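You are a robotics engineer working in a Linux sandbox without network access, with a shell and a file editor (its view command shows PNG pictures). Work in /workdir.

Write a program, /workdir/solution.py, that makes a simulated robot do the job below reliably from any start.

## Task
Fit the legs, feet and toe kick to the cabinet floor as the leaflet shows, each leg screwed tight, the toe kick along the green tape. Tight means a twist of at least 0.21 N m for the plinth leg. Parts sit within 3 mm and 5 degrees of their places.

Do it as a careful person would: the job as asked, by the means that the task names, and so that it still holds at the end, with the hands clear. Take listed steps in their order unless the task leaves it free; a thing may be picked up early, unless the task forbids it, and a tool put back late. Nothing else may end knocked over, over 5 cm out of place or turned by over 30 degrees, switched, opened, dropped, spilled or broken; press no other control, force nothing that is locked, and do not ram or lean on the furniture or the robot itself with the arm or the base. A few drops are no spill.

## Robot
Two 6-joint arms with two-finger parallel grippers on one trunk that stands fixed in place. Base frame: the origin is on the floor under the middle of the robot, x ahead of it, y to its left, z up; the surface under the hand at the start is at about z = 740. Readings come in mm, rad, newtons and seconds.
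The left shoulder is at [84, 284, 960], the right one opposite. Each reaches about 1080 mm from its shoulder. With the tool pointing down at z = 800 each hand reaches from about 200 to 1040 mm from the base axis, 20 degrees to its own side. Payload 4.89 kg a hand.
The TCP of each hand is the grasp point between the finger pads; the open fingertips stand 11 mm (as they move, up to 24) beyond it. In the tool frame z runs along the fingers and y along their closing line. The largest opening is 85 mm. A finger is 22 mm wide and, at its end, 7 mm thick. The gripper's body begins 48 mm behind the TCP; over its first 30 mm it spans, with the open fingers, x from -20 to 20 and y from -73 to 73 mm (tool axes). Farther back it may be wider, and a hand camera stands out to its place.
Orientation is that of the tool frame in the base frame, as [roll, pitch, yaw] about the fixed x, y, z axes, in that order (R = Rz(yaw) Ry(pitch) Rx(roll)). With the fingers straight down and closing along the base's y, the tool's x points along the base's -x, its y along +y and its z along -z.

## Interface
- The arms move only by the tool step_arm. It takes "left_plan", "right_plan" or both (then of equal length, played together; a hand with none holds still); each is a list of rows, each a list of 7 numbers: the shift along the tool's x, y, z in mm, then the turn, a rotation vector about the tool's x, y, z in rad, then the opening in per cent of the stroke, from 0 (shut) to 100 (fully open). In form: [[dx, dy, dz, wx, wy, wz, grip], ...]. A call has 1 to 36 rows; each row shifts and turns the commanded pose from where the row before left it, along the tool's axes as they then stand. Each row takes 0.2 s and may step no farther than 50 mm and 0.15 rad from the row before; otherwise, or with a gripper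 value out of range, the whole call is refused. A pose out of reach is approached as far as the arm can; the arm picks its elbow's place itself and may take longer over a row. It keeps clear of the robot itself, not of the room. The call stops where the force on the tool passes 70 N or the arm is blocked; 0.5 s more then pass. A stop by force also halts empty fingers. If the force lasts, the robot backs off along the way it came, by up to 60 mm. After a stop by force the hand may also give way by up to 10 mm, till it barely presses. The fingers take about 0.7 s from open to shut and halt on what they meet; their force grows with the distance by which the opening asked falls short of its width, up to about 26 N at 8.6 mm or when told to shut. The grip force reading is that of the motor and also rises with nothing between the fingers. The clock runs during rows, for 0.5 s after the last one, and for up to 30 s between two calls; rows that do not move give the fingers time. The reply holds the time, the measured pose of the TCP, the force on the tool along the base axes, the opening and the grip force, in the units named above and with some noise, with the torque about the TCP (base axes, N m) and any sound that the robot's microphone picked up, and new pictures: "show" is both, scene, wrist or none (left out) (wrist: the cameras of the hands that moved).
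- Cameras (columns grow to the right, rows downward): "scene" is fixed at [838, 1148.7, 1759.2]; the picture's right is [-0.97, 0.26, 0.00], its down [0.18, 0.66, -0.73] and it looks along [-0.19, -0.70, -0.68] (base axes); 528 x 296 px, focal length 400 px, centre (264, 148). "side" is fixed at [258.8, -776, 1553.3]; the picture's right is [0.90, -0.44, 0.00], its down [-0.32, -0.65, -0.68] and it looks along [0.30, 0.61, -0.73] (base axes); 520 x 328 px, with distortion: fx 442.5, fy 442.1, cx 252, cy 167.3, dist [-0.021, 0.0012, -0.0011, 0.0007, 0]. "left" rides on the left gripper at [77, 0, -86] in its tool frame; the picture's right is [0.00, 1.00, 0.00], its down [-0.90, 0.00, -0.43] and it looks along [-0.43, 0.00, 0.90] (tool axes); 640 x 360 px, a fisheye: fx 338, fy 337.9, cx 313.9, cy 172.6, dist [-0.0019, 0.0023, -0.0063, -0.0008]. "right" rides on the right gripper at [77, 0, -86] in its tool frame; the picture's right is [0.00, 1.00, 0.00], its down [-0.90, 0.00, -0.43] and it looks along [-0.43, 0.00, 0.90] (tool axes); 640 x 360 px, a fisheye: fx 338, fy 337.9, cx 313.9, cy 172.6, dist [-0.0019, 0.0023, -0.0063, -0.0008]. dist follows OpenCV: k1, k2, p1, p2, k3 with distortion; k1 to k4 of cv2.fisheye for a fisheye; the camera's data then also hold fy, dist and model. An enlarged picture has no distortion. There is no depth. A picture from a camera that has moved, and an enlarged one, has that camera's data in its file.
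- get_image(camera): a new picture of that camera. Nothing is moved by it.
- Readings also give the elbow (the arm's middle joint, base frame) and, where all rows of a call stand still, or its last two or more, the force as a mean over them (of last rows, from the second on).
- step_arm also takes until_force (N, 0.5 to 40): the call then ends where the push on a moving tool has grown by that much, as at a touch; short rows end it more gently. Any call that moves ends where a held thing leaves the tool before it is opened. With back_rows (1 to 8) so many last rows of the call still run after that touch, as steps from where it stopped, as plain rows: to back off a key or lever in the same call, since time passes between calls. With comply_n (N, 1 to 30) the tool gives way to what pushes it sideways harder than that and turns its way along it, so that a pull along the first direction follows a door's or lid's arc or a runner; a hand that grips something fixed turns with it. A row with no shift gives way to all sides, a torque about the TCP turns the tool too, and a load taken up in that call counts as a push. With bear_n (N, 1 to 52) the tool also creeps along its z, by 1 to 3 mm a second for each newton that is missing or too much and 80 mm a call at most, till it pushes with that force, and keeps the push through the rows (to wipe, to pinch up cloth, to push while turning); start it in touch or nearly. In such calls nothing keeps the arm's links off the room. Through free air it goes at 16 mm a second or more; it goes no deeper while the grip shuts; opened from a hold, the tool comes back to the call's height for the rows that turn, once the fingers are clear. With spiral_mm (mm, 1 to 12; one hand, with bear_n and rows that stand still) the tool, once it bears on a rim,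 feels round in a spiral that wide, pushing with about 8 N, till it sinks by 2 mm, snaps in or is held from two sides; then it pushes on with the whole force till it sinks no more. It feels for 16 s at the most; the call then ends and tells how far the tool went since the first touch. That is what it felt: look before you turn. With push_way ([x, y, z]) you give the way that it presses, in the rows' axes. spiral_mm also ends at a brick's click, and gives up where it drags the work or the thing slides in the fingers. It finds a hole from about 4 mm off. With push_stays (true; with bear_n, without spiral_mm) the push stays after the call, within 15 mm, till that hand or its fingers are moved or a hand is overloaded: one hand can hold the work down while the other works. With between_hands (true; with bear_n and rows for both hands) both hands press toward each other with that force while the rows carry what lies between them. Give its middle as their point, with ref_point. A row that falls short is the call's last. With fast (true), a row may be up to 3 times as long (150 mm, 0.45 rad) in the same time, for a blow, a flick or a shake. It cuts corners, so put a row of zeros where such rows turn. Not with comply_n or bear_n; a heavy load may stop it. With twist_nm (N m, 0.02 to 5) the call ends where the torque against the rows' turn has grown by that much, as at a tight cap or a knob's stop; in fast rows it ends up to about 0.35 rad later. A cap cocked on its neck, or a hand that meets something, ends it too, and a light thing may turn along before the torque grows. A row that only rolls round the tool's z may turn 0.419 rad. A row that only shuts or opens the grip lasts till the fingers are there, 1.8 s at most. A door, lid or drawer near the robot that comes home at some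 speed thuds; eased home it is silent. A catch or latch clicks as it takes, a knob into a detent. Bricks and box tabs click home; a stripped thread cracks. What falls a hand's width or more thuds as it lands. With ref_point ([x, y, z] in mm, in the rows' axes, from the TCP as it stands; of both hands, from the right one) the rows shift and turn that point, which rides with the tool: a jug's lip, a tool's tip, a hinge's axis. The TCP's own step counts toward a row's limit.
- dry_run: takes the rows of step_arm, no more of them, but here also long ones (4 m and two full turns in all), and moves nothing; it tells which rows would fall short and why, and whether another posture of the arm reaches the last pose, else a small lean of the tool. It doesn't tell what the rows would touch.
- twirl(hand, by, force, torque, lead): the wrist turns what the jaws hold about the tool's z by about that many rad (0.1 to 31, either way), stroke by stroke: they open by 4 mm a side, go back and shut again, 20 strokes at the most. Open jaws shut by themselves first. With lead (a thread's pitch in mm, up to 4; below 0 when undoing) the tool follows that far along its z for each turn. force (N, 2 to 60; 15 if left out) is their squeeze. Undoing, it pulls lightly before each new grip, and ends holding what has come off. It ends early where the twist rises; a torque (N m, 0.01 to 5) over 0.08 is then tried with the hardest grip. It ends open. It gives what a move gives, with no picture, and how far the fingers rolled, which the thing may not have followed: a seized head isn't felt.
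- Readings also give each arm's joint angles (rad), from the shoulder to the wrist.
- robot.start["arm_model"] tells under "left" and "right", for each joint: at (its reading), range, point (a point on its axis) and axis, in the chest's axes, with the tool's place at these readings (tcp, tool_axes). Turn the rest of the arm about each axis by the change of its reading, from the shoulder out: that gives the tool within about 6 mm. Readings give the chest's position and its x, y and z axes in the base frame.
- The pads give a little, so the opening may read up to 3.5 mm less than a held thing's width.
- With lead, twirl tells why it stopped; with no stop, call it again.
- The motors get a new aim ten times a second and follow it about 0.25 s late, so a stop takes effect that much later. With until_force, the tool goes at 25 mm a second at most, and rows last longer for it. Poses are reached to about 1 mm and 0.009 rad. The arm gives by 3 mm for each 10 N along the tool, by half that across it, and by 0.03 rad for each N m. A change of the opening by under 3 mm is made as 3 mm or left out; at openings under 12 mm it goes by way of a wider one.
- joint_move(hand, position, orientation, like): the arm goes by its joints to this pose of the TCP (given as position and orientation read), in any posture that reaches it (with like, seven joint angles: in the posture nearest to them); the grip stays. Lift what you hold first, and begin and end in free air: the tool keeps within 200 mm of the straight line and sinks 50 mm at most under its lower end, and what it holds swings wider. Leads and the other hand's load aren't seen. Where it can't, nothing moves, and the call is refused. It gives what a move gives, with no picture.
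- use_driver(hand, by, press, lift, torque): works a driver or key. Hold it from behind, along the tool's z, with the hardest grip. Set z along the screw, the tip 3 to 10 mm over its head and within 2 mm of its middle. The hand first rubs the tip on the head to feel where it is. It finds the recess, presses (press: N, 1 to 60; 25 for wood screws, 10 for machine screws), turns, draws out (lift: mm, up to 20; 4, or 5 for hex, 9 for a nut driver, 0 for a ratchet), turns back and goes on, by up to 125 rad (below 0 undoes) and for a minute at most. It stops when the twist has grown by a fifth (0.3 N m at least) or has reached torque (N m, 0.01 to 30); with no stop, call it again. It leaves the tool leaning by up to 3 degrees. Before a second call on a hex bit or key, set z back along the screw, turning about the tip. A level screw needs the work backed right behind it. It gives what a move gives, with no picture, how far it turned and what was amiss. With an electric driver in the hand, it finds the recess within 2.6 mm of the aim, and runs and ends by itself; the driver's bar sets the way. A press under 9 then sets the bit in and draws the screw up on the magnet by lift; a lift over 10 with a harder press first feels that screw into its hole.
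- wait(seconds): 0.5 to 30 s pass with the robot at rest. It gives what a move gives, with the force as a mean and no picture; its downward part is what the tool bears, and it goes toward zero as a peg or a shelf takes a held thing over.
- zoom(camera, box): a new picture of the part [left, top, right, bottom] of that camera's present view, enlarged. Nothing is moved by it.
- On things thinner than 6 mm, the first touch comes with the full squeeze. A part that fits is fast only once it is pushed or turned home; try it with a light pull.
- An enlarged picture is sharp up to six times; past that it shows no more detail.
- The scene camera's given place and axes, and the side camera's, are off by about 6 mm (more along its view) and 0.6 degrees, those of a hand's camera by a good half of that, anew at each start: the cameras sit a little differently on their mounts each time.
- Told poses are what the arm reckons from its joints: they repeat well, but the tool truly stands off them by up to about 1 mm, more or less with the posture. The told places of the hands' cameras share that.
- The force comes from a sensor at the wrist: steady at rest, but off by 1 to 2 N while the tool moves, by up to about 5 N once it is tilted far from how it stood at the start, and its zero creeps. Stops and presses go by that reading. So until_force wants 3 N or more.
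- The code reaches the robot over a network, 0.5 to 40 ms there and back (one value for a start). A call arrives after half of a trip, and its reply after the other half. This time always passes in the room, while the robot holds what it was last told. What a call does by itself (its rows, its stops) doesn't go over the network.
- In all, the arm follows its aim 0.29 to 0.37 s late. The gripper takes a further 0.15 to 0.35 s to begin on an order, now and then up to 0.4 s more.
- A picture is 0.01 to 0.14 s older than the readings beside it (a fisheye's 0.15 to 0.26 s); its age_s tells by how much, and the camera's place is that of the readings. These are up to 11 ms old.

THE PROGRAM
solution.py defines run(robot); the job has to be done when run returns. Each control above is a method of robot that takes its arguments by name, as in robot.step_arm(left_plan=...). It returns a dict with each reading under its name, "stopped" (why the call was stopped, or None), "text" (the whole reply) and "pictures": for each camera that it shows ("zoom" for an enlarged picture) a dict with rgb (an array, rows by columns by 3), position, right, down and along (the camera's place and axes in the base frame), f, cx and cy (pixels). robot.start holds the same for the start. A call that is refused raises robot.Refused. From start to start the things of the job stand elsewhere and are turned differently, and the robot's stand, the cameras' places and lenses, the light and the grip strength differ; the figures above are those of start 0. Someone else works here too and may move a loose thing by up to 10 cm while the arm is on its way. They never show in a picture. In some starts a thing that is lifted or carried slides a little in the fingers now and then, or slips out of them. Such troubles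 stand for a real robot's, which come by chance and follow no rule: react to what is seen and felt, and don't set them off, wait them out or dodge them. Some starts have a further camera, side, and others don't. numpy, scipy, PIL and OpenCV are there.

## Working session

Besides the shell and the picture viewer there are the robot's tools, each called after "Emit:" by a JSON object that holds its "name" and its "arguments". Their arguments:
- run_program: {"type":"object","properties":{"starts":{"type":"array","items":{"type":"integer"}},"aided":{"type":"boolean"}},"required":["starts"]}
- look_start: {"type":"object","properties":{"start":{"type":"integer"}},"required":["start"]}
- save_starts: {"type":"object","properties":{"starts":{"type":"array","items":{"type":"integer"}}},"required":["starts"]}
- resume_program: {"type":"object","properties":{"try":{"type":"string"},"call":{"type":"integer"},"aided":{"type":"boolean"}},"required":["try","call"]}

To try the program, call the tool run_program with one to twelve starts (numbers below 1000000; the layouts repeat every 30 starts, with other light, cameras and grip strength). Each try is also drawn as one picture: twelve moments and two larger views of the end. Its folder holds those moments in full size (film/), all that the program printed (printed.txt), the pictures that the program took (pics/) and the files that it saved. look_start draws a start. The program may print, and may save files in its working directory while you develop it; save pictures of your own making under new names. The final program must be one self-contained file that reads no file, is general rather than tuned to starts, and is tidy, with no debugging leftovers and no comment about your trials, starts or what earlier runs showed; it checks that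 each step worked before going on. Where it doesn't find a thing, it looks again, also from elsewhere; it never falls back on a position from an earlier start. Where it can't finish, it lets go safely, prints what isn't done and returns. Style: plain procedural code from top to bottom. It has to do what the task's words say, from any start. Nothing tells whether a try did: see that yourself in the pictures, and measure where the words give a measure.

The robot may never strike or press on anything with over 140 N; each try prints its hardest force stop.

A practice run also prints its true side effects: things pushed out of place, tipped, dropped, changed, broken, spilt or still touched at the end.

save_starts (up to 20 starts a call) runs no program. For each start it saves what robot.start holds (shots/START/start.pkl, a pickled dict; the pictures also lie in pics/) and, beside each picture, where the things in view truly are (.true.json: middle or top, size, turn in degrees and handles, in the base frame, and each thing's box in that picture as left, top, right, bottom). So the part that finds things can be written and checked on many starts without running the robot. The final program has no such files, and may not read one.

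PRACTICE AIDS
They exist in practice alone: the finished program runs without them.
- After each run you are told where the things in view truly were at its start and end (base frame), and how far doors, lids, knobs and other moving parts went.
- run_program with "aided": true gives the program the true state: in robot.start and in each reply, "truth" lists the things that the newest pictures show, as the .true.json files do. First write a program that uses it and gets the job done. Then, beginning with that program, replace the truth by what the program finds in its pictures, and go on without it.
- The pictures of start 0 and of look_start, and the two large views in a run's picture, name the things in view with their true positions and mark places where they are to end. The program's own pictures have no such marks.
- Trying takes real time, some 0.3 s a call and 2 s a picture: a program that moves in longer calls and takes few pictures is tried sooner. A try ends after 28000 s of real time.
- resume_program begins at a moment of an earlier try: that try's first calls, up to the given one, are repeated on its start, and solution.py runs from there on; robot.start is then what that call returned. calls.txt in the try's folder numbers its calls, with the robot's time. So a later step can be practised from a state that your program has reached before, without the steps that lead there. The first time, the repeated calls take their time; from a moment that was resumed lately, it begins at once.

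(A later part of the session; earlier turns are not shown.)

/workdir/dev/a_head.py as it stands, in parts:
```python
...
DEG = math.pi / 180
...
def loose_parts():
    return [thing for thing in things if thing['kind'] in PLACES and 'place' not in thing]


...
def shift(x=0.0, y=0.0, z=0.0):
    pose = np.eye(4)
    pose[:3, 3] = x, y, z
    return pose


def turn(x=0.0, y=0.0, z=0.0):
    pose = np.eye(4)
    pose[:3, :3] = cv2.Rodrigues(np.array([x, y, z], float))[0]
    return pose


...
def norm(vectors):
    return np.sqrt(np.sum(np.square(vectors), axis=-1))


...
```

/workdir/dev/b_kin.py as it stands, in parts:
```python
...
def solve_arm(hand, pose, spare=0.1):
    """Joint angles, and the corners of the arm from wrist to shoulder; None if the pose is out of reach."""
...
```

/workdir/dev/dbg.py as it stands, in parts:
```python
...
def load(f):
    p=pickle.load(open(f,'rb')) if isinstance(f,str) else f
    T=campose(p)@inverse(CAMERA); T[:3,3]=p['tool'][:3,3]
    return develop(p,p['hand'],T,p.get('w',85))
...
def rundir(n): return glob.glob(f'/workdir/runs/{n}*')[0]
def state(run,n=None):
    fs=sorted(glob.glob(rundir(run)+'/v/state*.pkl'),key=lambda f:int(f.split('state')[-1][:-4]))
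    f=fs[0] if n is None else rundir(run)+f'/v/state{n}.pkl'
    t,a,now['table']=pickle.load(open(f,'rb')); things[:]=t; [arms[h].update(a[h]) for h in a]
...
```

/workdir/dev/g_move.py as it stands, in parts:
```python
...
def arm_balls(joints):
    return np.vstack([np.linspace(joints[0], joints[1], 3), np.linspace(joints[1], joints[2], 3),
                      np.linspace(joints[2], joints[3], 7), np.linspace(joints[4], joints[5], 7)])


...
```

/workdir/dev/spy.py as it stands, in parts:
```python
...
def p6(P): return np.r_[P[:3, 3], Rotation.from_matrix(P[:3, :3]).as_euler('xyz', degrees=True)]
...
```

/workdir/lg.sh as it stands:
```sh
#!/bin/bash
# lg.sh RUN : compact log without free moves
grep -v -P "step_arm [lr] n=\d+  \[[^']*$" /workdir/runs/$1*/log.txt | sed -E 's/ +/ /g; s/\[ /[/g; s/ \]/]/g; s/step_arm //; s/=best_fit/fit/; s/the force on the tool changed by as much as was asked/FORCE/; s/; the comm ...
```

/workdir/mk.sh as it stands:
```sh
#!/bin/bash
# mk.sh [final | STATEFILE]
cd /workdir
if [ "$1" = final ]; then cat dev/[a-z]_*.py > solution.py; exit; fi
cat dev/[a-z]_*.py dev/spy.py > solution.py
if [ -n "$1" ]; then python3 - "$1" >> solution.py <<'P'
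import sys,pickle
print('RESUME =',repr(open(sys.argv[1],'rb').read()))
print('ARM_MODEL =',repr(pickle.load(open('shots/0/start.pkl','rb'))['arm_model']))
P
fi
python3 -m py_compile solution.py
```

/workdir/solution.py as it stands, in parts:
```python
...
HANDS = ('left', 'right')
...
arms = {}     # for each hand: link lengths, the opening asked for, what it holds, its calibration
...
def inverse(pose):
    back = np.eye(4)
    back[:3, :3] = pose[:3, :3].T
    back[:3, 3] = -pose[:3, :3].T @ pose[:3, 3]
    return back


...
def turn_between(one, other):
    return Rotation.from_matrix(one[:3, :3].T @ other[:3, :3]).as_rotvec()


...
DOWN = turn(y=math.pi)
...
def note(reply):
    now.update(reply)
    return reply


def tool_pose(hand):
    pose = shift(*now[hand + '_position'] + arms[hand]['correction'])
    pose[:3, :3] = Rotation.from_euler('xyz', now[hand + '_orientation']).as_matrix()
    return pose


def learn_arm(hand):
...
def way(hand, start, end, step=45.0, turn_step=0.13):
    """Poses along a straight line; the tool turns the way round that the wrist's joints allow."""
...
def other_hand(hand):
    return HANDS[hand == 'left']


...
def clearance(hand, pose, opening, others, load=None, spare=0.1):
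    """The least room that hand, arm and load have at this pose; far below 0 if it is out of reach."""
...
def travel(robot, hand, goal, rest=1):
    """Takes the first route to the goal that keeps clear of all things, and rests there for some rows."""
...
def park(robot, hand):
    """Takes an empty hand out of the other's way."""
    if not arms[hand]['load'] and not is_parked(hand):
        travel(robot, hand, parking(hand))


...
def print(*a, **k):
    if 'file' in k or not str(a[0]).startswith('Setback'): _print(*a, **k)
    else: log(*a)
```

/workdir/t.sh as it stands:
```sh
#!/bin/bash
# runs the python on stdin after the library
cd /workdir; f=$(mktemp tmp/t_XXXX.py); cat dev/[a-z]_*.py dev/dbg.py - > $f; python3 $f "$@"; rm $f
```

```bash
cd /workdir; ./lg.sh 022_start145 250 | grep -m1 -B22 -A6 "TROUBLE.*falls short"; grep -m3 "out of reach" runs/022_start145/log.txt | cut -c1-420
```

```text
 fit_part hanger [543.8 -315.2 740. 0. 0. 0.] state614
 inspect hanger
 fit hanger [182, 183] 0.72 [553. -317.9 739.7 -3. -1.8 1.8] moved [8.9 -1.9 -0.] 4.0 true [1.3 -2.9 0. 180.]
 fit hanger [182, 183] 0.76 [552.9 -317.4 757. 179.2 -0.7 2.4] moved [0.2 0. 1.1] 2.5 true [1.1 -3. -1.1 180.]
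 =inspect True
 =plan_move None
 =plan_move None
 =plan_move right 7.6 60.6 60.6 lean 46 66 end [638.7 325. 780.7 0. 70. 0.]
 pick_up hanger
 =still_there True hanger [184] [0.39, 1.65] 0.84
 #624 t=1878 (2) r n=12 {'until_force': 6} [541.4 -320.4 765.4] F [-1.7 -0.4 2.5] w 60.5 
 put_down hanger
 see_load
 fit hanger [185] 0.85 [639.1 324.9 809.5 20. 69. 21.1] moved [0.9 1. -1.2] 7.3 true [-0.3 0.7 1.1 70.]
 fit hanger [185] 0.86 [638.6 325.1 809.9 18.7 68.5 19.9] moved [-0.4 0.2 0.6] 0.7 true [0.1 0.5 0.5 70.]
 #633 t=1898 (3) r n=10 {'until_force': 5} [624.1 329. 787.7] F [-3.7 -1.4 3.1] w 42.2 
 #635 t=1901 (1) wait r n=0 {'seconds': 1} [624.1 329. 787.7] F [-3.7 -1.4 3.2] w 60.5 
 inspect hanger
 #638 t=1904 (1) r n=30 [617.3 312.7 847.8] F [-3.5 -1.6 2.8] w 60.5 ["right hand out of reach, approached as far as the arm can: row 1 (row 1: the arm would meet the robot's body; short by 4.0 mm and 0.017 rad)"]
 #639 t=1905 (1) r n=29 [617.2 312.6 847.5] F [-3.3 -1.2 3.3] w 60.5 ["right hand out of reach, approached as far as the arm can: row 1 (row 1: the arm would meet the robot's body; short by 37.0 mm and 0.087 rad)"]
 #640 t=1906 (1) r n=29 [617.2 312.5 847.5] F [-3.7 -1.6 3.2] w 60.5 ["right hand out of reach, approached as far as the arm can: row 1 (row 1: the arm would meet the robot's body; short by 37.0 mm and 0.087 rad)"]
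 #641 t=1906 (1) r n=29 [617.2 312.5 847.5] F [-3.6 -1.6 3.1] w 60.5 ["right hand out of reach, approached as far as the arm can: row 1 (row 1: the arm would meet the robot's body; short by 37.0 mm and 0.087 rad)"]
 TROUBLE inspect the right arm falls short of its aim
 TROUBLE fit_part the right arm falls short of its aim
 Setback: the right arm falls short of its aim.
 fit_part hanger [610.2 325. 740. 0. 0. 0.] state641
 inspect hanger
 #642 t=1907 (1) r n=29 [617.2 312.5 847.5] F [-3.2 -1.3 3.1] w 60.5 ["right hand out of reach, approached as far as the arm can: row 1 (row 1: the arm would meet the robot's body; short by 37.0 mm and 0.087 rad)"]
 #643 t=1908 (1) r n=29 [617.2 312.5 847.5] F [-3.5 -1.4 3.1] w 60.5 ["right hand out of reach, approached as far as the arm can: row 1 (row 1: the arm would meet the robot's body; short by 37.0 mm and 0.087 rad)"]
   #638 t=1904 (1) step_arm r n=30  [617.3 312.7 847.8] F [-3.5 -1.6  2.8] w 60.5 ["right hand out of reach, approached as far as the arm can: row 1 (row 1: the arm would meet the robot's body; short by 4.0 mm and 0.017 rad)"]
   #639 t=1905 (1) step_arm r n=29  [617.2 312.6 847.5] F [-3.3 -1.2  3.3] w 60.5 ["right hand out of reach, approached as far as the arm can: row 1 (row 1: the arm would meet the robot's body; short by 37.0 mm and 0.087 rad)"]
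   #640 t=1906 (1) step_arm r n=29  [617.2 312.5 847.5] F [-3.7 -1.6  3.2] w 60.5 ["right hand out of reach, approached as far as the arm can: row 1 (row 1: the arm would meet the robot's body; short by 37.0 mm and 0.087 rad)"]
```

```bash
cd /workdir; export OMP_NUM_THREADS=1; python3 - <<'E'
import cv2,glob,numpy as np
print(sorted(glob.glob('runs/022_start145/film/*')))
E
```

```text
['runs/022_start145/film/00_0s.png', 'runs/022_start145/film/01_40s.png', 'runs/022_start145/film/02_87s.png', 'runs/022_start145/film/03_177s.png', 'runs/022_start145/film/04_277s.png', 'runs/022_start145/film/05_392s.png', 'runs/022_start145/film/06_552s.png', 'runs/022_start145/film/07_821s.png', 'runs/022_start145/film/08_1180s.png', 'runs/022_start145/film/09_1463s.png', 'runs/022_start145/film/10_1711s.png', 'runs/022_start145/film/11_1940s.png']
```

View /workdir/runs/022_start145/film.png

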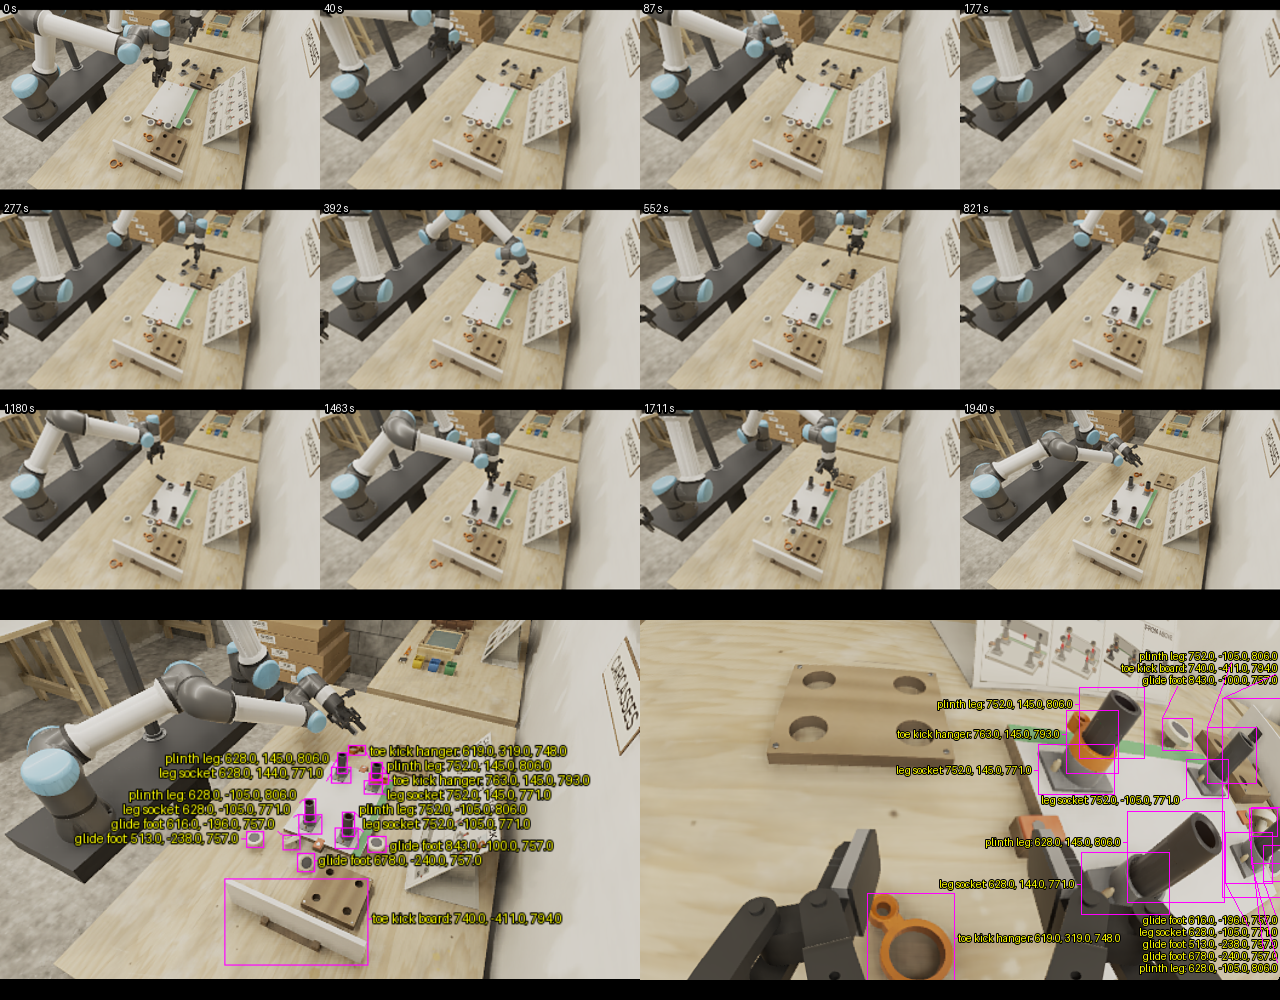

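```bash
cd /workdir; for s in 139 143; do grep -m1 -B12 "out of reach" runs/022_start$s/log.txt | grep "plan_move\|out of reach" | sed -E 's/ +/ /g' | cut -c1-300; done; ./t.sh <<'E'
state('022_start145',641)
part=[p for p in loose_parts() if p['kind']=='hanger'][0]
T=shift(638.7,325,780.7)@turn(y=70*DEG)@part['tried'][-1]; T[:3,3]=617.2,312.5,847.5
print(p6(T),T[:3,2],*solve_arm('right',T,0),sep='\n')
E
```

```text
 =plan_move None 0s
 =plan_move None 0s
 =plan_move left 8.4 60.6 60.6 lean 45 68 end [390.2 219.4 780.7 0. 70. 30. ] 2s
 #741 t=2232 (7) step_arm l n=26 [380.1 210.5 850.4] F [ 1. 0.4 -1.1] w 42.5 ["left hand out of reach, approached as far as the arm can: row 21 (row 21: the arm would meet the robot's body; short by 11.0 mm and 0.052 rad)"]
 #805 t=2364 (2) step_arm r n=4 [ 539.6 -431.4 800.1] F [ 0.5 -0.6 -1.1] w 48.6 ["right hand out of reach, approached as far as the arm can: row 1 (row 1: the arm would meet the robot's body; short by 7.0 mm and 0.035 rad)"]
[617.2  312.5  847.5  158.42 -63.66  16.07]
[ 0.9  -0.12 -0.41]
[0.99 1.3  0.78 2.85 0.6  2.61]
[[ 398.74  342.22  947.34]
 [ 359.04  281.56  878.53]
 [ 465.36  211.98  878.53]
 [ 278.72  -73.2  1072.24]
 [ 169.12   -1.48 1072.24]
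 [ -55.34 -344.45  959.9 ]]
```

```bash
cd /workdir; ./mk.sh final; cat >> solution.py <<'E'

import pickle
def run(robot):
    note(robot.start)
    for hand in HANDS: learn_arm(hand)
    rng = np.random.default_rng(1); out = []
    for hand in HANDS:
        park(robot, other_hand(hand))
        travel(robot, hand, shift(600, 0.3 * arms[hand]['base'][1], 950) @ DOWN)
        n = 0
        while n < 500:
            goal = shift(rng.uniform(280, 800), rng.uniform(-680, 680), rng.uniform(770, 950)) @ turn(z=rng.uniform(-2, 2)) @ turn(y=-rng.uniform(0, 1) ** 0.5 * 80 * DEG) @ turn(z=rng.choice([0, math.pi]) + rng.normal() * 0.4) @ DOWN
            if clearance(hand, goal, 50, [], None, 0.05) < 1: continue
            path = way(hand, tool_pose(hand), goal, 30, 0.11)
            if len(path) > 36 or any(clearance(hand, p, 50, [], None, 0.02) < 1 for p in path): continue
            rows, before = [], tool_pose(hand)
            for pose in path:
                rows.append([round(float(v), 5) for v in [*(inverse(before) @ pose)[:3, 3], *turn_between(before, pose), 100]]); before = pose
            r = robot.dry_run(**{hand + '_plan': rows}); n += 1
            out.append((hand, path, r['text']))
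    print(list(r), r['text'][:600])
    pickle.dump(out, open('dry.pkl', 'wb'))
E
```

```text
(no output)
```

Emit:
{"name": "run_program", "arguments": {"starts": [145], "aided": true}}

```text
start 145: the program ran to its end; ended at 32 s after 1004 calls; force stops 0; side effects: none; picture: runs/023_start145/film.png
truly, at the start (base frame, mm): leg socket middle [651.0, 358.0, 753.0], turned 54.0 degrees; glide foot middle [843.0, -100.0, 757.0], turned -109.0 degrees; leg socket middle [955.0, 312.0, 753.0], turned -81.0 degrees; glide foot middle [649.0, -201.0, 757.0], turned -63.0 degrees; leg socket middle [892.0, 519.0, 753.0], turned -152.0 degrees; glide foot middle [513.0, -237.0, 757.0], turned -115.0 degrees; leg socket middle [705.0, 475.0, 753.0], turned 164.0 degrees; glide foot middle [749.0, -177.0, 757.0], turned 174.0 degrees; toe kick hanger middle [605.0, -484.0, 748.0], turned -70.0 degrees; toe kick hanger middle [674.0, -281.0, 748.0], turned 76.0 degrees; toe kick board middle [740.0, -411.0, 794.0], turned 180.0 degrees; plinth leg middle [522.0, 208.0, 755.0], turned -112.0 degrees; plinth leg middle [621.0, 492.0, 756.0], turned -102.0 degrees; plinth leg middle [788.0, 238.0, 756.0], turned -101.0 degrees; plinth leg middle [870.0, 390.0, 783.0], turned -90.0 degrees; cabinet leg leaflet middle [1021.0, 25.0, 873.0], turned -81.0 degrees
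truly, at the end (base frame, mm): leg socket middle [651.0, 358.0, 753.0], turned 54.0 degrees; glide foot middle [843.0, -100.0, 757.0], turned -109.0 degrees; leg socket middle [955.0, 312.0, 753.0], turned -81.0 degrees; glide foot middle [649.0, -201.0, 757.0], turned -63.0 degrees; leg socket middle [892.0, 519.0, 753.0], turned -152.0 degrees; glide foot middle [513.0, -237.0, 757.0], turned -115.0 degrees; leg socket middle [705.0, 475.0, 753.0], turned 164.0 degrees; glide foot middle [749.0, -177.0, 757.0], turned 174.0 degrees; toe kick hanger middle [605.0, -484.0, 748.0], turned -70.0 degrees; toe kick hanger middle [674.0, -281.0, 748.0], turned 76.0 degrees; toe kick board middle [740.0, -411.0, 794.0], turned 180.0 degrees; plinth leg middle [522.0, 208.0, 755.0], turned -112.0 degrees; plinth leg middle [621.0, 492.0, 756.0], turned -102.0 degrees; plinth leg middle [788.0, 238.0, 756.0], turned -101.0 degrees; plinth leg middle [870.0, 390.0, 783.0], turned -90.0 degrees
['stopped', 'text', 'every row is in reach', 'truth', 'pictures'] every row is in reach
```

```bash
cd /workdir; ./t.sh <<'E'
import re,collections
D=pickle.load(open(rundir('023')+'/dry.pkl','rb'))
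C=collections.Counter((h,re.sub(r'[-\d.]+(, [-\d.]+)*','N',t)[:200]) for h,p,t in D)
for k,v in C.most_common(14): print(v,k)
print({h:(arms[h]['upper_offset'],arms[h]['offset'],arms[h]['fore_offset']) for h in HANDS})
E
```

```text
483 ('left', 'every row is in reach')
480 ('right', 'every row is in reach')
19 ('right', "right hand would fall short: row N (row N: the arm would meet the robot's body; short by N mm and N rad; no clear posture reaches the last pose from here; it does with the tool turned by [N] rad about")
16 ('left', "left hand would fall short: row N (row N: the arm would meet the robot's body; short by N mm and N rad; no clear posture reaches the last pose from here; it does with the tool turned by [N] rad about ")
1 ('left', "left hand would fall short: row N (row N: the arm would meet the robot's body; short by N mm and N rad; another posture of the arm reaches the last pose)")
1 ('right', "right hand would fall short: row N (row N: the arm would meet the robot's body; short by N mm and N rad; another posture of the arm reaches the last pose)")
{'left': (np.float64(-138.04937999999999), np.float64(-133.9619917372576), np.float64(-7.039059999999993)), 'right': (np.float64(138.00647999999998), np.float64(134.03674247074093), np.float64(6.987839999999964))}
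```

```bash
cd /workdir; ./t.sh <<'E'
import re
D=pickle.load(open(rundir('023')+'/dry.pkl','rb'))
good=[];bad=[]
for h,p,t in D:
    m=re.search(r'short: row (\d+)',t); k=int(m[1])-1 if m else len(p)
    good+=[(h,q) for q in p[:k]]
    if m: bad.append((h,p[k]))
def f(h,q):
    a,J=solve_arm(h,q,0); s=1 if h=='right' else -1
    B=arm_balls(J)
    return np.r_[norm(B[:,:2]).min(),norm(B[:7,:2]-arms[h]['base'][:2]).min(),norm(B[:6,None]-B[None,13:]).min(),B[:7,0].min(),B[:7,2].min(),a*(s,1,1,1,1,1)]
G=np.array([f(*g) for g in good]); Bd=np.array([f(*b) for b in bad])
print(Bd[np.argsort(Bd[:,0])])
print(np.sort(G[:,0])[:30:3],np.sort(G[:,1])[:30:3],np.sort(G[:,2])[:30:3],np.sort(G[:,7])[::-1][:30:3],sep='\n')
E
```

```text
[[ 106.05  265.84  234.63   59.92  840.37    1.1     0.89    2.42    4.25    2.49    0.54]
 [ 127.85  460.11  366.65  176.4   890.65    1.04    0.81    1.93    3.15    0.52    1.89]
 [ 136.86   70.73  131.41  112.06 1015.6    -0.84   -0.65    2.8     1.42    2.52    1.69]
 [ 159.02   69.75  136.56   83.81 1024.9    -1.32   -0.68    2.79    1.4     0.45   -2.04]
 [ 165.87  710.36  391.96  387.32  942.85    0.91    1.03    1.03    1.49    0.44    1.73]
 [ 185.72  359.81  310.84  177.54  981.88    0.9     0.48    2.23    2.88    0.56   -1.15]
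 [ 186.87  378.89  328.34  183.04 1049.1     0.92    0.33    2.15    2.43    2.57   -2.43]
 [ 189.36  678.14  391.99  417.65 1011.73    0.83    0.91    1.17    1.85    2.67    1.33]
 [ 221.84  704.47  391.96  512.63 1024.59    0.7     0.92    1.02    1.4     0.41   -1.54]
 [ 222.58  199.18  186.39  121.84  997.62    0.72    0.22    2.65    2.97    0.39   -1.81]
 [ 238.55  260.65  200.13  192.09  834.55    0.63    0.91    2.42    4.61    2.05    0.45]
 [ 242.8   375.94  321.33  294.55  916.43    0.6     0.67    2.18    3.32    2.68    1.16]
 [ 251.48  592.2   391.96  493.4   997.35    0.55    0.79    1.52    2.33    0.49   -1.08]
 [ 252.94  652.69  391.96  550.81 1005.31    0.54    0.89    1.29    2.45    0.56    1.92]
 [ 256.03  563.33  391.99  479.16 1017.43    0.53    0.71    1.61    2.53    2.64   -1.66]
 [ 257.17  623.8   391.99  534.99  913.45    0.52    0.98    1.4     2.89    2.63   -1.67]
 [ 259.65  225.2   207.72  193.25  981.54    0.5     0.32    2.59    3.37    0.49   -0.84]
 [ 260.21  109.63  135.74  168.23 1057.27   -0.21   -0.33    2.79    2.7     1.12   -1.67]
 [ 264.73  415.92  347.57  371.74  886.77    0.46    0.78    2.06    3.11    0.42    1.64]
 [ 268.72  602.36  391.99  549.38  983.76    0.44    0.83    1.48    2.63    2.6     0.67]
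 [ 271.31  116.44  137.13  176.   1051.56   -0.12   -0.27    2.79    3.26    1.29    2.63]
 [ 272.45  348.38  304.75  327.54  900.48    0.4     0.7     2.25    3.82    2.68   -2.47]
 [ 275.57  504.89  381.34  483.5   961.93    0.37    0.71    1.81    2.9     0.51   -1.53]
 [ 276.09  420.99  348.72  406.   1011.5     0.36    0.49    2.05    2.72    2.59    0.97]
 [ 280.33  542.25  390.06  532.49  924.44    0.32    0.84    1.69    2.67    0.46    1.64]
 [ 285.55  141.08  132.49  170.12  935.92    0.21    0.57    2.8     3.77    1.99   -2.44]
 [ 286.79  199.12  183.77  250.29  942.88    0.06    0.49    2.65    3.99    0.49   -0.47]
 [ 287.58  135.19  129.36  190.89  994.63    0.03    0.15    2.81    3.63    0.81    2.32]
 [ 298.47  145.45  134.94  203.32  949.61   -0.21    0.47    2.79    3.4     2.61   -1.89]
 [ 301.92  365.66  319.19  415.14 1042.01   -0.26    0.33    2.19    2.65    2.57    1.34]
 [ 312.98  311.47  277.99  350.78 1008.06   -0.39    0.34    2.35    2.77    2.66   -1.8 ]
 [ 315.7   131.92  134.06  178.96 1019.56   -0.5    -0.03    2.79    3.18    0.56   -0.92]
 [ 335.34  137.04  131.7   176.84  997.82   -0.6     0.13    2.8     3.29    2.2     1.39]
 [ 362.42  227.83  244.67  152.69 1009.93   -1.18   -0.12    2.47    1.07    1.04    0.6 ]
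 [ 367.22  136.18  134.02  154.81  964.43   -0.85    0.05    2.79    2.39    2.4     2.51]
 [ 396.83  127.2   130.6   111.9  1008.52   -1.2    -0.04    2.8     2.64    2.37   -1.46]
 [ 406.53  128.32  131.38  105.03  976.95   -1.27   -0.04    2.8     2.31    2.23    2.22]]
[ 58.84  78.74  88.94 102.41 109.58 115.94 120.46 122.82 127.42 131.  ]
[ 86.5  104.77 115.46 120.87 128.93 135.12 137.14 138.98 140.97 142.05]
[119.91 141.02 143.15 143.7  145.49 146.63 148.77 150.06 150.47 152.17]
[2.79 2.78 2.77 2.77 2.76 2.76 2.75 2.75 2.75 2.74]
```

```bash
cd /workdir; ls; wc -l dev/[a-z]_*.py; cat mk.sh; cat dev/a_head.py dev/b_kin.py dev/c_shapes.py dev/d_parts.py
```

```text
__pycache__
dev
lg.sh
mk.sh
pics
runs
shots
solution.py
start0
sum.sh
t.sh
tmp
   85 dev/a_head.py
   87 dev/b_kin.py
  136 dev/c_shapes.py
   68 dev/d_parts.py
  141 dev/e_vision.py
  145 dev/f_search.py
  220 dev/g_move.py
  123 dev/h_stock.py
  119 dev/i_plan.py
  148 dev/j_hand.py
  113 dev/k_job.py
 1385 total
#!/bin/bash
# mk.sh [final | STATEFILE]
cd /workdir
if [ "$1" = final ]; then cat dev/[a-z]_*.py > solution.py; exit; fi
cat dev/[a-z]_*.py dev/spy.py > solution.py
if [ -n "$1" ]; then python3 - "$1" >> solution.py <<'P'
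import sys,pickle
print('RESUME =',repr(open(sys.argv[1],'rb').read()))
print('ARM_MODEL =',repr(pickle.load(open('shots/0/start.pkl','rb'))['arm_model']))
P
fi
python3 -m py_compile solution.py
"""Fits sockets, legs, hangers, toe kick and feet to the cabinet floor, in the leaflet's order.

Lengths are in mm, angles in rad, and a pose is a 4 x 4 matrix in the base frame.
"""
import functools
import itertools
import math

import cv2
import numpy as np
from scipy.spatial.transform import Rotation

DEG = math.pi / 180
TABLE = 740.0
HANDS = ('left', 'right')

now = {}      # the newest readings
arms = {}     # for each hand: link lengths, the opening asked for, what it holds, its calibration
things = []   # all that has been found on the table


class Trouble(Exception):
    """A step has not worked."""


def every(kind):
    return [thing for thing in things if thing['kind'] == kind]


def all_but(left_out):
    return [thing for thing in things if thing is not left_out]


def loose_parts():
    return [thing for thing in things if thing['kind'] in PLACES and 'place' not in thing]


# ---------------------------------------------------------------- poses

def shift(x=0.0, y=0.0, z=0.0):
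    pose = np.eye(4)
    pose[:3, 3] = x, y, z
    return pose


def turn(x=0.0, y=0.0, z=0.0):
    pose = np.eye(4)
    pose[:3, :3] = cv2.Rodrigues(np.array([x, y, z], float))[0]
    return pose


def inverse(pose):
    back = np.eye(4)
    back[:3, :3] = pose[:3, :3].T
    back[:3, 3] = -pose[:3, :3].T @ pose[:3, 3]
    return back


def carry(pose, points):
    return np.asarray(points, float) @ pose[:3, :3].T + pose[:3, 3]


def turn_between(one, other):
    return Rotation.from_matrix(one[:3, :3].T @ other[:3, :3]).as_rotvec()


def norm(vectors):
    return np.sqrt(np.sum(np.square(vectors), axis=-1))


def tilt(pose):
    """Degrees between the pose's z axis and the vertical."""
    return np.arccos(pose[..., 2, 2].clip(-1, 1)) / DEG


def bearing(vector):
    return math.atan2(vector[1], vector[0])


def wrap(angle, period=2 * math.pi):
    return (angle + period / 2) % period - period / 2


DOWN = turn(y=math.pi)


# ---------------------------------------------------------------- the arms

def note(reply):
    now.update(reply)
    return reply


def tool_pose(hand):
    pose = shift(*now[hand + '_position'] + arms[hand]['correction'])
    pose[:3, :3] = Rotation.from_euler('xyz', now[hand + '_orientation']).as_matrix()
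    return pose


def learn_arm(hand):
    model = now['arm_model'][hand]
    point, axis = np.array(model['point']), np.array(model['axis'])
    side, along = axis[1], np.array(model['tool_axes'][2])
    wrist = point[6] + along * ((point[5] - point[6]) @ along)
    arms[hand] = dict(
        base=point[0] + now['chest position'], upper=norm(np.cross(point[3] - point[1], side)),
        fore=norm(np.cross(point[4] - point[3], side)), knuckle=norm(np.cross(wrist - point[4], side)),
        tool=(model['tcp'] - wrist) @ along, offset=(wrist - point[0]) @ side,
        upper_offset=(point[1] - point[0]) @ side, fore_offset=(point[4] - point[0]) @ side,
        limits=np.array(model['range'])[[0, 1, 3, 4, 5, 6]],
        opening=85.0, load=None, mount=np.eye(4), correction=np.zeros(3))


def solve_arm(hand, pose, spare=0.1):
    """Joint angles, and the corners of the arm from wrist to shoulder; None if the pose is out of reach."""
    arm = arms[hand]
    along = pose[:3, 2]
    wrist = pose[:3, 3] - arm['tool'] * along
    dx, dy = wrist[:2] - arm['base'][:2]
    if math.hypot(dx, dy) < 120 + 900 * spare:
        return None
    swing = math.atan2(dy, dx) - math.asin(arm['offset'] / math.hypot(dx, dy))
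    out = np.array([math.cos(swing), math.sin(swing), 0])
    side = np.array([-out[1], out[0], 0])
    up = np.array([0, 0, 1.0])
    pitch = math.atan2(-along @ out, -along[2])
    lean = math.asin(min(max(along @ side, -1), 1))
    link = out * math.cos(pitch) - up * math.sin(pitch)
    roll = math.atan2(pose[:3, 1] @ -link, pose[:3, 0] @ -link)
    joint = wrist - arm['knuckle'] * link
    far, high = (joint - arm['base']) @ out, joint[2] - arm['base'][2]
    upper, fore = arm['upper'], arm['fore']
    cosine = (far ** 2 + high ** 2 - upper ** 2 - fore ** 2) / (2 * upper * fore)
    bend = math.acos(min(max(cosine, -1), 1))
    shoulder = math.atan2(far, high) - math.atan2(fore * math.sin(bend), upper + fore * math.cos(bend))
    angles = np.array([swing, shoulder, bend, shoulder + bend - pitch, math.pi / 2 + lean, roll])
    room = np.minimum(angles - arm['limits'][:, 0], arm['limits'][:, 1] - angles).min()
    if spare > 0 and (room < spare or bend < 3.5 * spare or abs(lean) > 1.3 - spare):
        return None
    elbow = arm['base'] + upper * (out * math.sin(shoulder) + up * math.cos(shoulder))
    offsets = 0, 0, arm['fore_offset'] - arm['offset'], arm['fore_offset'], arm['upper_offset'], arm['upper_offset']
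    return angles, np.array([wrist, joint, joint, elbow, elbow, arm['base']]) + np.outer(offsets, side)


def way(hand, start, end, step=45.0, turn_step=0.13):
    """Poses along a straight line; the tool turns the way round that the wrist's joints allow."""
    first, last = solve_arm(hand, start, 0)[0], solve_arm(hand, end, 0)[0]

    def between(part):
        swing, shoulder, bend, nod, lean, roll = first + (last - first) * part
        pose = turn(z=swing) @ turn(y=shoulder + bend - nod) @ turn(x=lean - math.pi / 2) @ turn(z=roll) @ DOWN
        pose[:3, 3] = start[:3, 3] + (end[:3, 3] - start[:3, 3]) * part
        return pose

    turning = 8 * max(norm(turn_between(between(k / 8), between((k + 1) / 8))) for k in range(8))
    count = max(1, math.ceil(norm(end[:3, 3] - start[:3, 3]) / step), math.ceil(turning / turn_step))
    return [between((k + 1) / count) for k in range(count)]


def follow(robot, hand, poses, **options):
    """Runs through the poses; the reply tells if the arm was stopped."""
    for first in range(0, len(poses), 36):
        rows, before = [], tool_pose(hand)
        for pose in poses[first:first + 36]:
            step = [*(inverse(before) @ pose)[:3, 3], *turn_between(before, pose), arms[hand]['opening'] / 0.85]
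            rows.append([round(float(value), 5) for value in step])
            before = pose
        reply = note(robot.step_arm(**{hand + '_plan': rows}, **options))
        if reply['stopped']:
            break
    return reply


# ---------------------------------------------------------------- shapes

def line(start, end, pitch=2.0):
    """A straight edge as rows of a point and the edge's direction there."""
    start, length = np.array(start, float), norm(np.subtract(end, start))
    along = (end - start) / length
    return np.array([[*(start + along * far), *along] for far in np.arange(1.5, length - 1, pitch)]).reshape(-1, 6)


def circle(x, y, z, radius, pitch=2.0):
    angle = np.linspace(0, 2 * math.pi, max(12, int(2 * math.pi * radius / pitch)), endpoint=False)
    cos, sin = np.cos(angle), np.sin(angle)
    return np.stack([x + radius * cos, y + radius * sin, z + 0 * cos, -sin, cos, 0 * cos], 1)


def block(x, y, half_x, half_y, bottom, top, pitch=2.0):
    middle, half = np.array([x, y, (bottom + top) / 2]), np.array([half_x, half_y, (top - bottom) / 2])
    signs = np.array(list(itertools.product((-1, 1), repeat=3)))
    edges = [line(middle + half * sign, middle + half * (sign + 2 * axis), pitch)
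             for sign in signs for axis in np.eye(3) if sign @ axis < 0 and half @ axis > 3]
    return dict(middle=middle, half=half, edges=np.vstack(edges), hull=middle + half * signs, walls=[])


def rack(half_x, half_y, top, hole_x, hole_y, radius):
    """A block with four holes."""
    solid = block(0, 0, half_x, half_y, 0, top, 4)
    rims = [circle(x, y, top, radius, 3.5) for x in (-hole_x, hole_x) for y in (-hole_y, hole_y)]
    return dict(solid, edges=np.vstack([solid['edges'], *rims]), holes=(hole_x, hole_y, radius))


def lathe(x, y, profile, smooth=()):
    """An upright turned body from its convex (radius, height) profile, anticlockwise; smooth corners show no edge."""
    corner = np.array(profile, float)
    side = np.roll(corner, -1, 0) - corner
    real = (corner[:, 0] > 0) | (side[:, 0] != 0)
    normal = side[real, ::-1] * (1, -1) / norm(side[real])[:, None]
    return dict(middle=np.array([x, y, 0.0]), normal=normal, level=(normal * corner[real]).sum(1),
                edges=np.vstack([circle(x, y, z, r) for k, (r, z) in enumerate(profile) if r > 0 and k not in smooth]),
                hull=np.vstack([circle(x, y, z, r, 8)[:, :3] for r, z in profile if r > 0]),
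                walls=[(r, z, z + dz) for (r, z), (dr, dz) in zip(corner, side) if dr == 0 and dz > 0])


def easel(columns, rows, lean, depth):
    """A leaning card with the lines between its panels, and the room behind it."""
    up = np.array([math.cos(lean), 0, math.sin(lean)])
    wide, high = np.array([0, columns[-1], 0]), up * rows[-1]
    edges = [line(up * rows[0] + (0, y, 0), up * rows[-2] + (0, y, 0), 8) for y in columns]
    edges += [line(up * row - wide, up * row + wide, 6) for row in rows]
    hull = [corner + side for corner in (0 * up, high, (depth, 0, 0)) for side in (-wide, wide)]
    return dict(block(depth / 2, 0, depth / 2, wide[1], 0, high[2]), edges=np.vstack(edges), hull=np.array(hull),
                slope=np.array([-up[2], 0, up[0]]))


def shape(solids, marks=()):
    hull = np.vstack([solid['hull'] for solid in solids])
    return dict(solids=solids, edges=np.vstack([solid['edges'] for solid in solids] + list(marks)), hull=hull,
                middle=(hull.max(0) + hull.min(0)) / 2, half=(hull.max(0) - hull.min(0)) / 2)


def distance(kind, points):
    """From points in the shape's own frame to its surface, below 0 inside."""
    nearest = np.full(points.shape[:-1], 1e4)
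    for solid in SHAPES[kind]['solids']:
        x, y, z = (points[..., k] - solid['middle'][k] for k in range(3))
        if 'half' in solid:
            x, y, z = abs(x) - solid['half'][0], abs(y) - solid['half'][1], abs(z) - solid['half'][2]
            far = np.sqrt(np.maximum(x, 0) ** 2 + np.maximum(y, 0) ** 2 + np.maximum(z, 0) ** 2)
            far += np.minimum(np.maximum(np.maximum(x, y), z), 0)
        else:
            far = (np.stack([np.sqrt(x * x + y * y), z], -1) @ solid['normal'].T - solid['level']).max(-1)
        if 'holes' in solid:
            far = np.maximum(far, solid['holes'][2] - norm(abs(points[..., :2]) - solid['holes'][:2]))
        if 'slope' in solid:
            far = np.maximum(far, points @ solid['slope'])
        nearest = np.minimum(nearest, far)
    return nearest


def gap(points, radii, others, most=30.0):
    """The least room between some balls and the given things."""
    radii = np.broadcast_to(radii, len(points))
    for thing in others:
        local, form = carry(inverse(thing['pose']), points), SHAPES[thing['kind']]
        near = (abs(local - form['middle']) - form['half']).max(1) - radii < most
        if near.any():
            most = min(most, (distance(thing['kind'], local[near]) - radii[near]).min())
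    return most


def middle(kind, pose):
    return carry(pose, SHAPES[kind]['middle'])


def corners(kind, pose):
    return carry(pose, SHAPES[kind]['hull'])


def strayed(kind, pose, other):
    return norm(corners(kind, pose) - corners(kind, other)).max()


@functools.lru_cache(None)
def core(kind):
    """Points spread through the body of a shape."""
    form = SHAPES[kind]
    points = form['middle'] + form['half'] * np.random.default_rng(0).uniform(-1, 1, (4000, 3))
    return points[distance(kind, points) < -0.8][:200]


def resting(kind, attitude):
    """The pose in which a thing so turned rests on the plane z = 0, with its middle over the origin."""
    return shift(*-middle(kind, attitude)[:2], -corners(kind, attitude)[:, 2].min()) @ attitude


def visible_edges(kind, camera, hidden=None):
    """The edges and outlines that are seen from a point in the shape's own frame."""
    edges = [SHAPES[kind]['edges']]
    for solid in SHAPES[kind]['solids']:
        x, y, _ = solid['middle']
        away, toward = math.hypot(camera[0] - x, camera[1] - y), math.atan2(camera[1] - y, camera[0] - x)
        for (radius, low, high), side in itertools.product(solid['walls'], (-1, 1)):
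            if away > radius:
                angle = toward + side * math.acos(radius / away)
                spot = x + radius * math.cos(angle), y + radius * math.sin(angle)
                edges.append(line((*spot, low), (*spot, high), 1.5))
    edges = np.vstack(edges)
    rays = (camera - edges[:, :3]) / norm(camera - edges[:, :3])[:, None]
    seen = (distance(kind, edges[:, :3] + 0.6 * rays) > -0.02) & (abs((rays * edges[:, 3:]).sum(1)) < 0.96)
    edges, rays = edges[seen], rays[seen]
    sight = edges[:, None, :3] + rays[:, None] * (np.arange(1, 22) ** 1.45 + 0.5)[:, None]
    seen = distance(kind, sight).min(1) > -0.05
    for other, pose in hidden or ():
        seen &= distance(other, carry(pose, sight)).min(1) > -0.5
    return edges[seen]


# ---------------------------------------------------------------- the kit

FLOOR_TOP = 18.0
STUDS = [(x, y) for x in (62.6, -61.4) for y in (-125, 125)]   # the tape runs along the floor's +x edge
SIDES = list(itertools.product((-1, 1), repeat=2))

SHAPES = dict(
    floor=shape([block(0, 0, 124.5, 180, 0, 18, 4), block(0, 186, 13, 18, 0, 24, 12), block(0, -186, 13, 18, 0, 24, 12)]
                + [lathe(x, y + dy, [(0, 18), (3.5, 18), (3.5, 30), (1.8, 34), (0, 34)])
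                   for x, y in STUDS for dy in (-28, 28)]
                + [lathe(x, y, [(0, 18), (4, 18), (4, 29), (2.8, 31), (0, 31)]) for x, y in STUDS],
                [line((101, -180, 18), (101, 180, 18), 4)]),
    leg_rack=shape([rack(67.5, 79.5, 14, 37.5, 47.5, 17.2)]),
    foot_rack=shape([rack(72.5, 72.5, 26, 42.5, 42.5, 11)]),
    stand=shape([block(0, 0, 80.5, 24, 0, 4, 3)] + [block(70.5 * x, 15.7 * y, 8.3, 8.3, 4, 21.5, 3) for x, y in SIDES]),
    leaflet=shape([easel((-210, -200.5, -100.5, 0, 100.5, 200.5, 210), (6, 144.5, 275.5, 308), 60 * DEG, 197)]),
    wall=shape([block(200, 0, 200, 900, 0, 900, 12)]),
    socket=shape([block(0, 0, 35.9, 22.9, 0, 5),
                  lathe(0, 0, [(16.6, 5), (21.3, 5), (21.3, 27), (18.7, 27), (16.6, 24.5)])],
                 [circle(x, 0, 5, r) for x, r in ((-28, 4.3), (0, 5), (28, 4.3))]),
    leg=shape([lathe(0, 0, [(4.2, 0), (14.7, 0), (16, 1.3), (16, 63), (4.2, 63)], (3, 4)),
               lathe(0, 0, [(10.5, 62), (16, 62), (16, 86), (12.4, 86), (10.5, 84)], (0, 1))],
              [circle(0, 0, z, 16, 3) for z in (12, 62)]),
    hanger=shape([lathe(0, 0, [(16.6, 3), (19, 0), (21.3, 0), (21.3, 16), (16.6, 16)]),
                  lathe(34, 0, [(4.7, 0), (9.3, 0), (9.3, 16), (7.7, 16), (4.7, 12.5)]), block(23, 0, 3, 5, 0, 15)]),
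    foot=shape([lathe(0, 0, [(0, 0), (8.4, 0), (9.9, 2), (9.9, 20), (0, 20)]),
                lathe(0, 0, [(0, 20), (25, 20), (25, 31.5), (23, 33.5), (0, 33.5)])], [circle(0, 0, 33.8, 17.1, 1.3)]),
    board=shape([block(0, 0, 6.4, 180, 0, 100, 4)]
                + [solid for y in (-125, 125) for solid in (
                    block(-7.5, y, 1.5, 12, 43, 74, 3), block(-15.5, y, 9, 6.8, 43.5, 53.5),
                    lathe(-19.5, y, [(0, 27.5), (1.5, 27.5), (4, 33), (4, 43.5), (0, 43.5)]))]))

# The ways in which a thing comes to rest: its attitude, and the turn about the vertical after which it looks the same.
UPRIGHT, OVERTURNED = np.eye(4), turn(x=math.pi)
RESTS = dict(
    leg_rack=[(UPRIGHT, 180)], foot_rack=[(UPRIGHT, 90)], stand=[(UPRIGHT, 180)],
    leaflet=[(turn(z=-45 * DEG), 90)], board=[(UPRIGHT, 360)],
    socket=[(UPRIGHT, 180), (turn(x=94 * DEG), 360), (turn(y=124 * DEG), 360), (OVERTURNED, 180)],
    leg=[(UPRIGHT, 1), (turn(y=90 * DEG), 180)],
    hanger=[(UPRIGHT, 360), (turn(x=90 * DEG) @ turn(z=-20.7 * DEG), 360)],
    foot=[(UPRIGHT, 1), (turn(y=52 * DEG), 360), (OVERTURNED, 1)])


# Half turns that leave a thing's outline nearly as it is.
FLIPS = dict(leg=shift(z=86) @ OVERTURNED, hanger=shift(z=16) @ OVERTURNED, board=turn(z=math.pi))

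# How many there are of each, with its least and greatest brightness and redness against the table's.
KIT = dict(leg_rack=(1, 0.4, 1, 1.04, 1.4), foot_rack=(1, 0.4, 1, 1.04, 1.4), leaflet=(1, 0.6, 1.4, 0.8, 1.04),
           board=(1, 0.7, 1.5, 0.8, 1.04), socket=(4, 0.35, 0.8, 0.8, 1.05), hanger=(2, 0.3, 1, 1.2, 3),
           leg=(4, 0.1, 0.52, 0.8, 1.1), foot=(4, 0.45, 1.4, 0.8, 1.06), stand=(1, 0.3, 1, 0.97, 1.4))

# The ways to hold each part: its width between the pads, the frame whose z axis lies between them, the turns (degrees)
# of the closing line about that axis, the stretch of it where the pads can bear, the heights at which the tool's axis may
# cross it, and how far the fingertips may reach past that point.
HOLDS = dict(
    socket=[(42.6, UPRIGHT, range(0, 360, 10), (6, 27), (19,), (12, 9, 6.5, 5)),
            (45.8, UPRIGHT, (0, 180), (0, 5), (2.5,), (14, 9))],
    leg=[(32, UPRIGHT, range(0, 360, 5), (2, 86), (62, 43, 74, 24, 12), (8, 4, 0))],
    hanger=[(42.6, UPRIGHT, range(0, 360, 10), (0, 16), (14, 2), (11.5, 9, 7, 5)),
            (16, shift(z=8) @ turn(x=90 * DEG), (0, 180), (-2, 3), (0,), (4,))],
    board=[(12.8, UPRIGHT, (90, 270), (0, 100), (72,), (20, 10))],
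    foot=[(50, UPRIGHT, range(0, 360, 10), (20, 31.5), (26, 31, 20), (10, 6, 4))])

# For each part, in the leaflet's order: the height of its place over the floor's top, how deep it slides in, and what onto.
PLACES = dict(socket=(0, 16, 'floor'), leg=(5, 17, 'socket'), hanger=(27, 64, 'leg'), board=(0, 16, 'floor'), foot=(71, 20, 'leg'))
LOCKED_BY = dict(socket='leg', leg='leg', hanger='board')
THREAD = 5.0   # how far a leg sinks as it is screwed on
```

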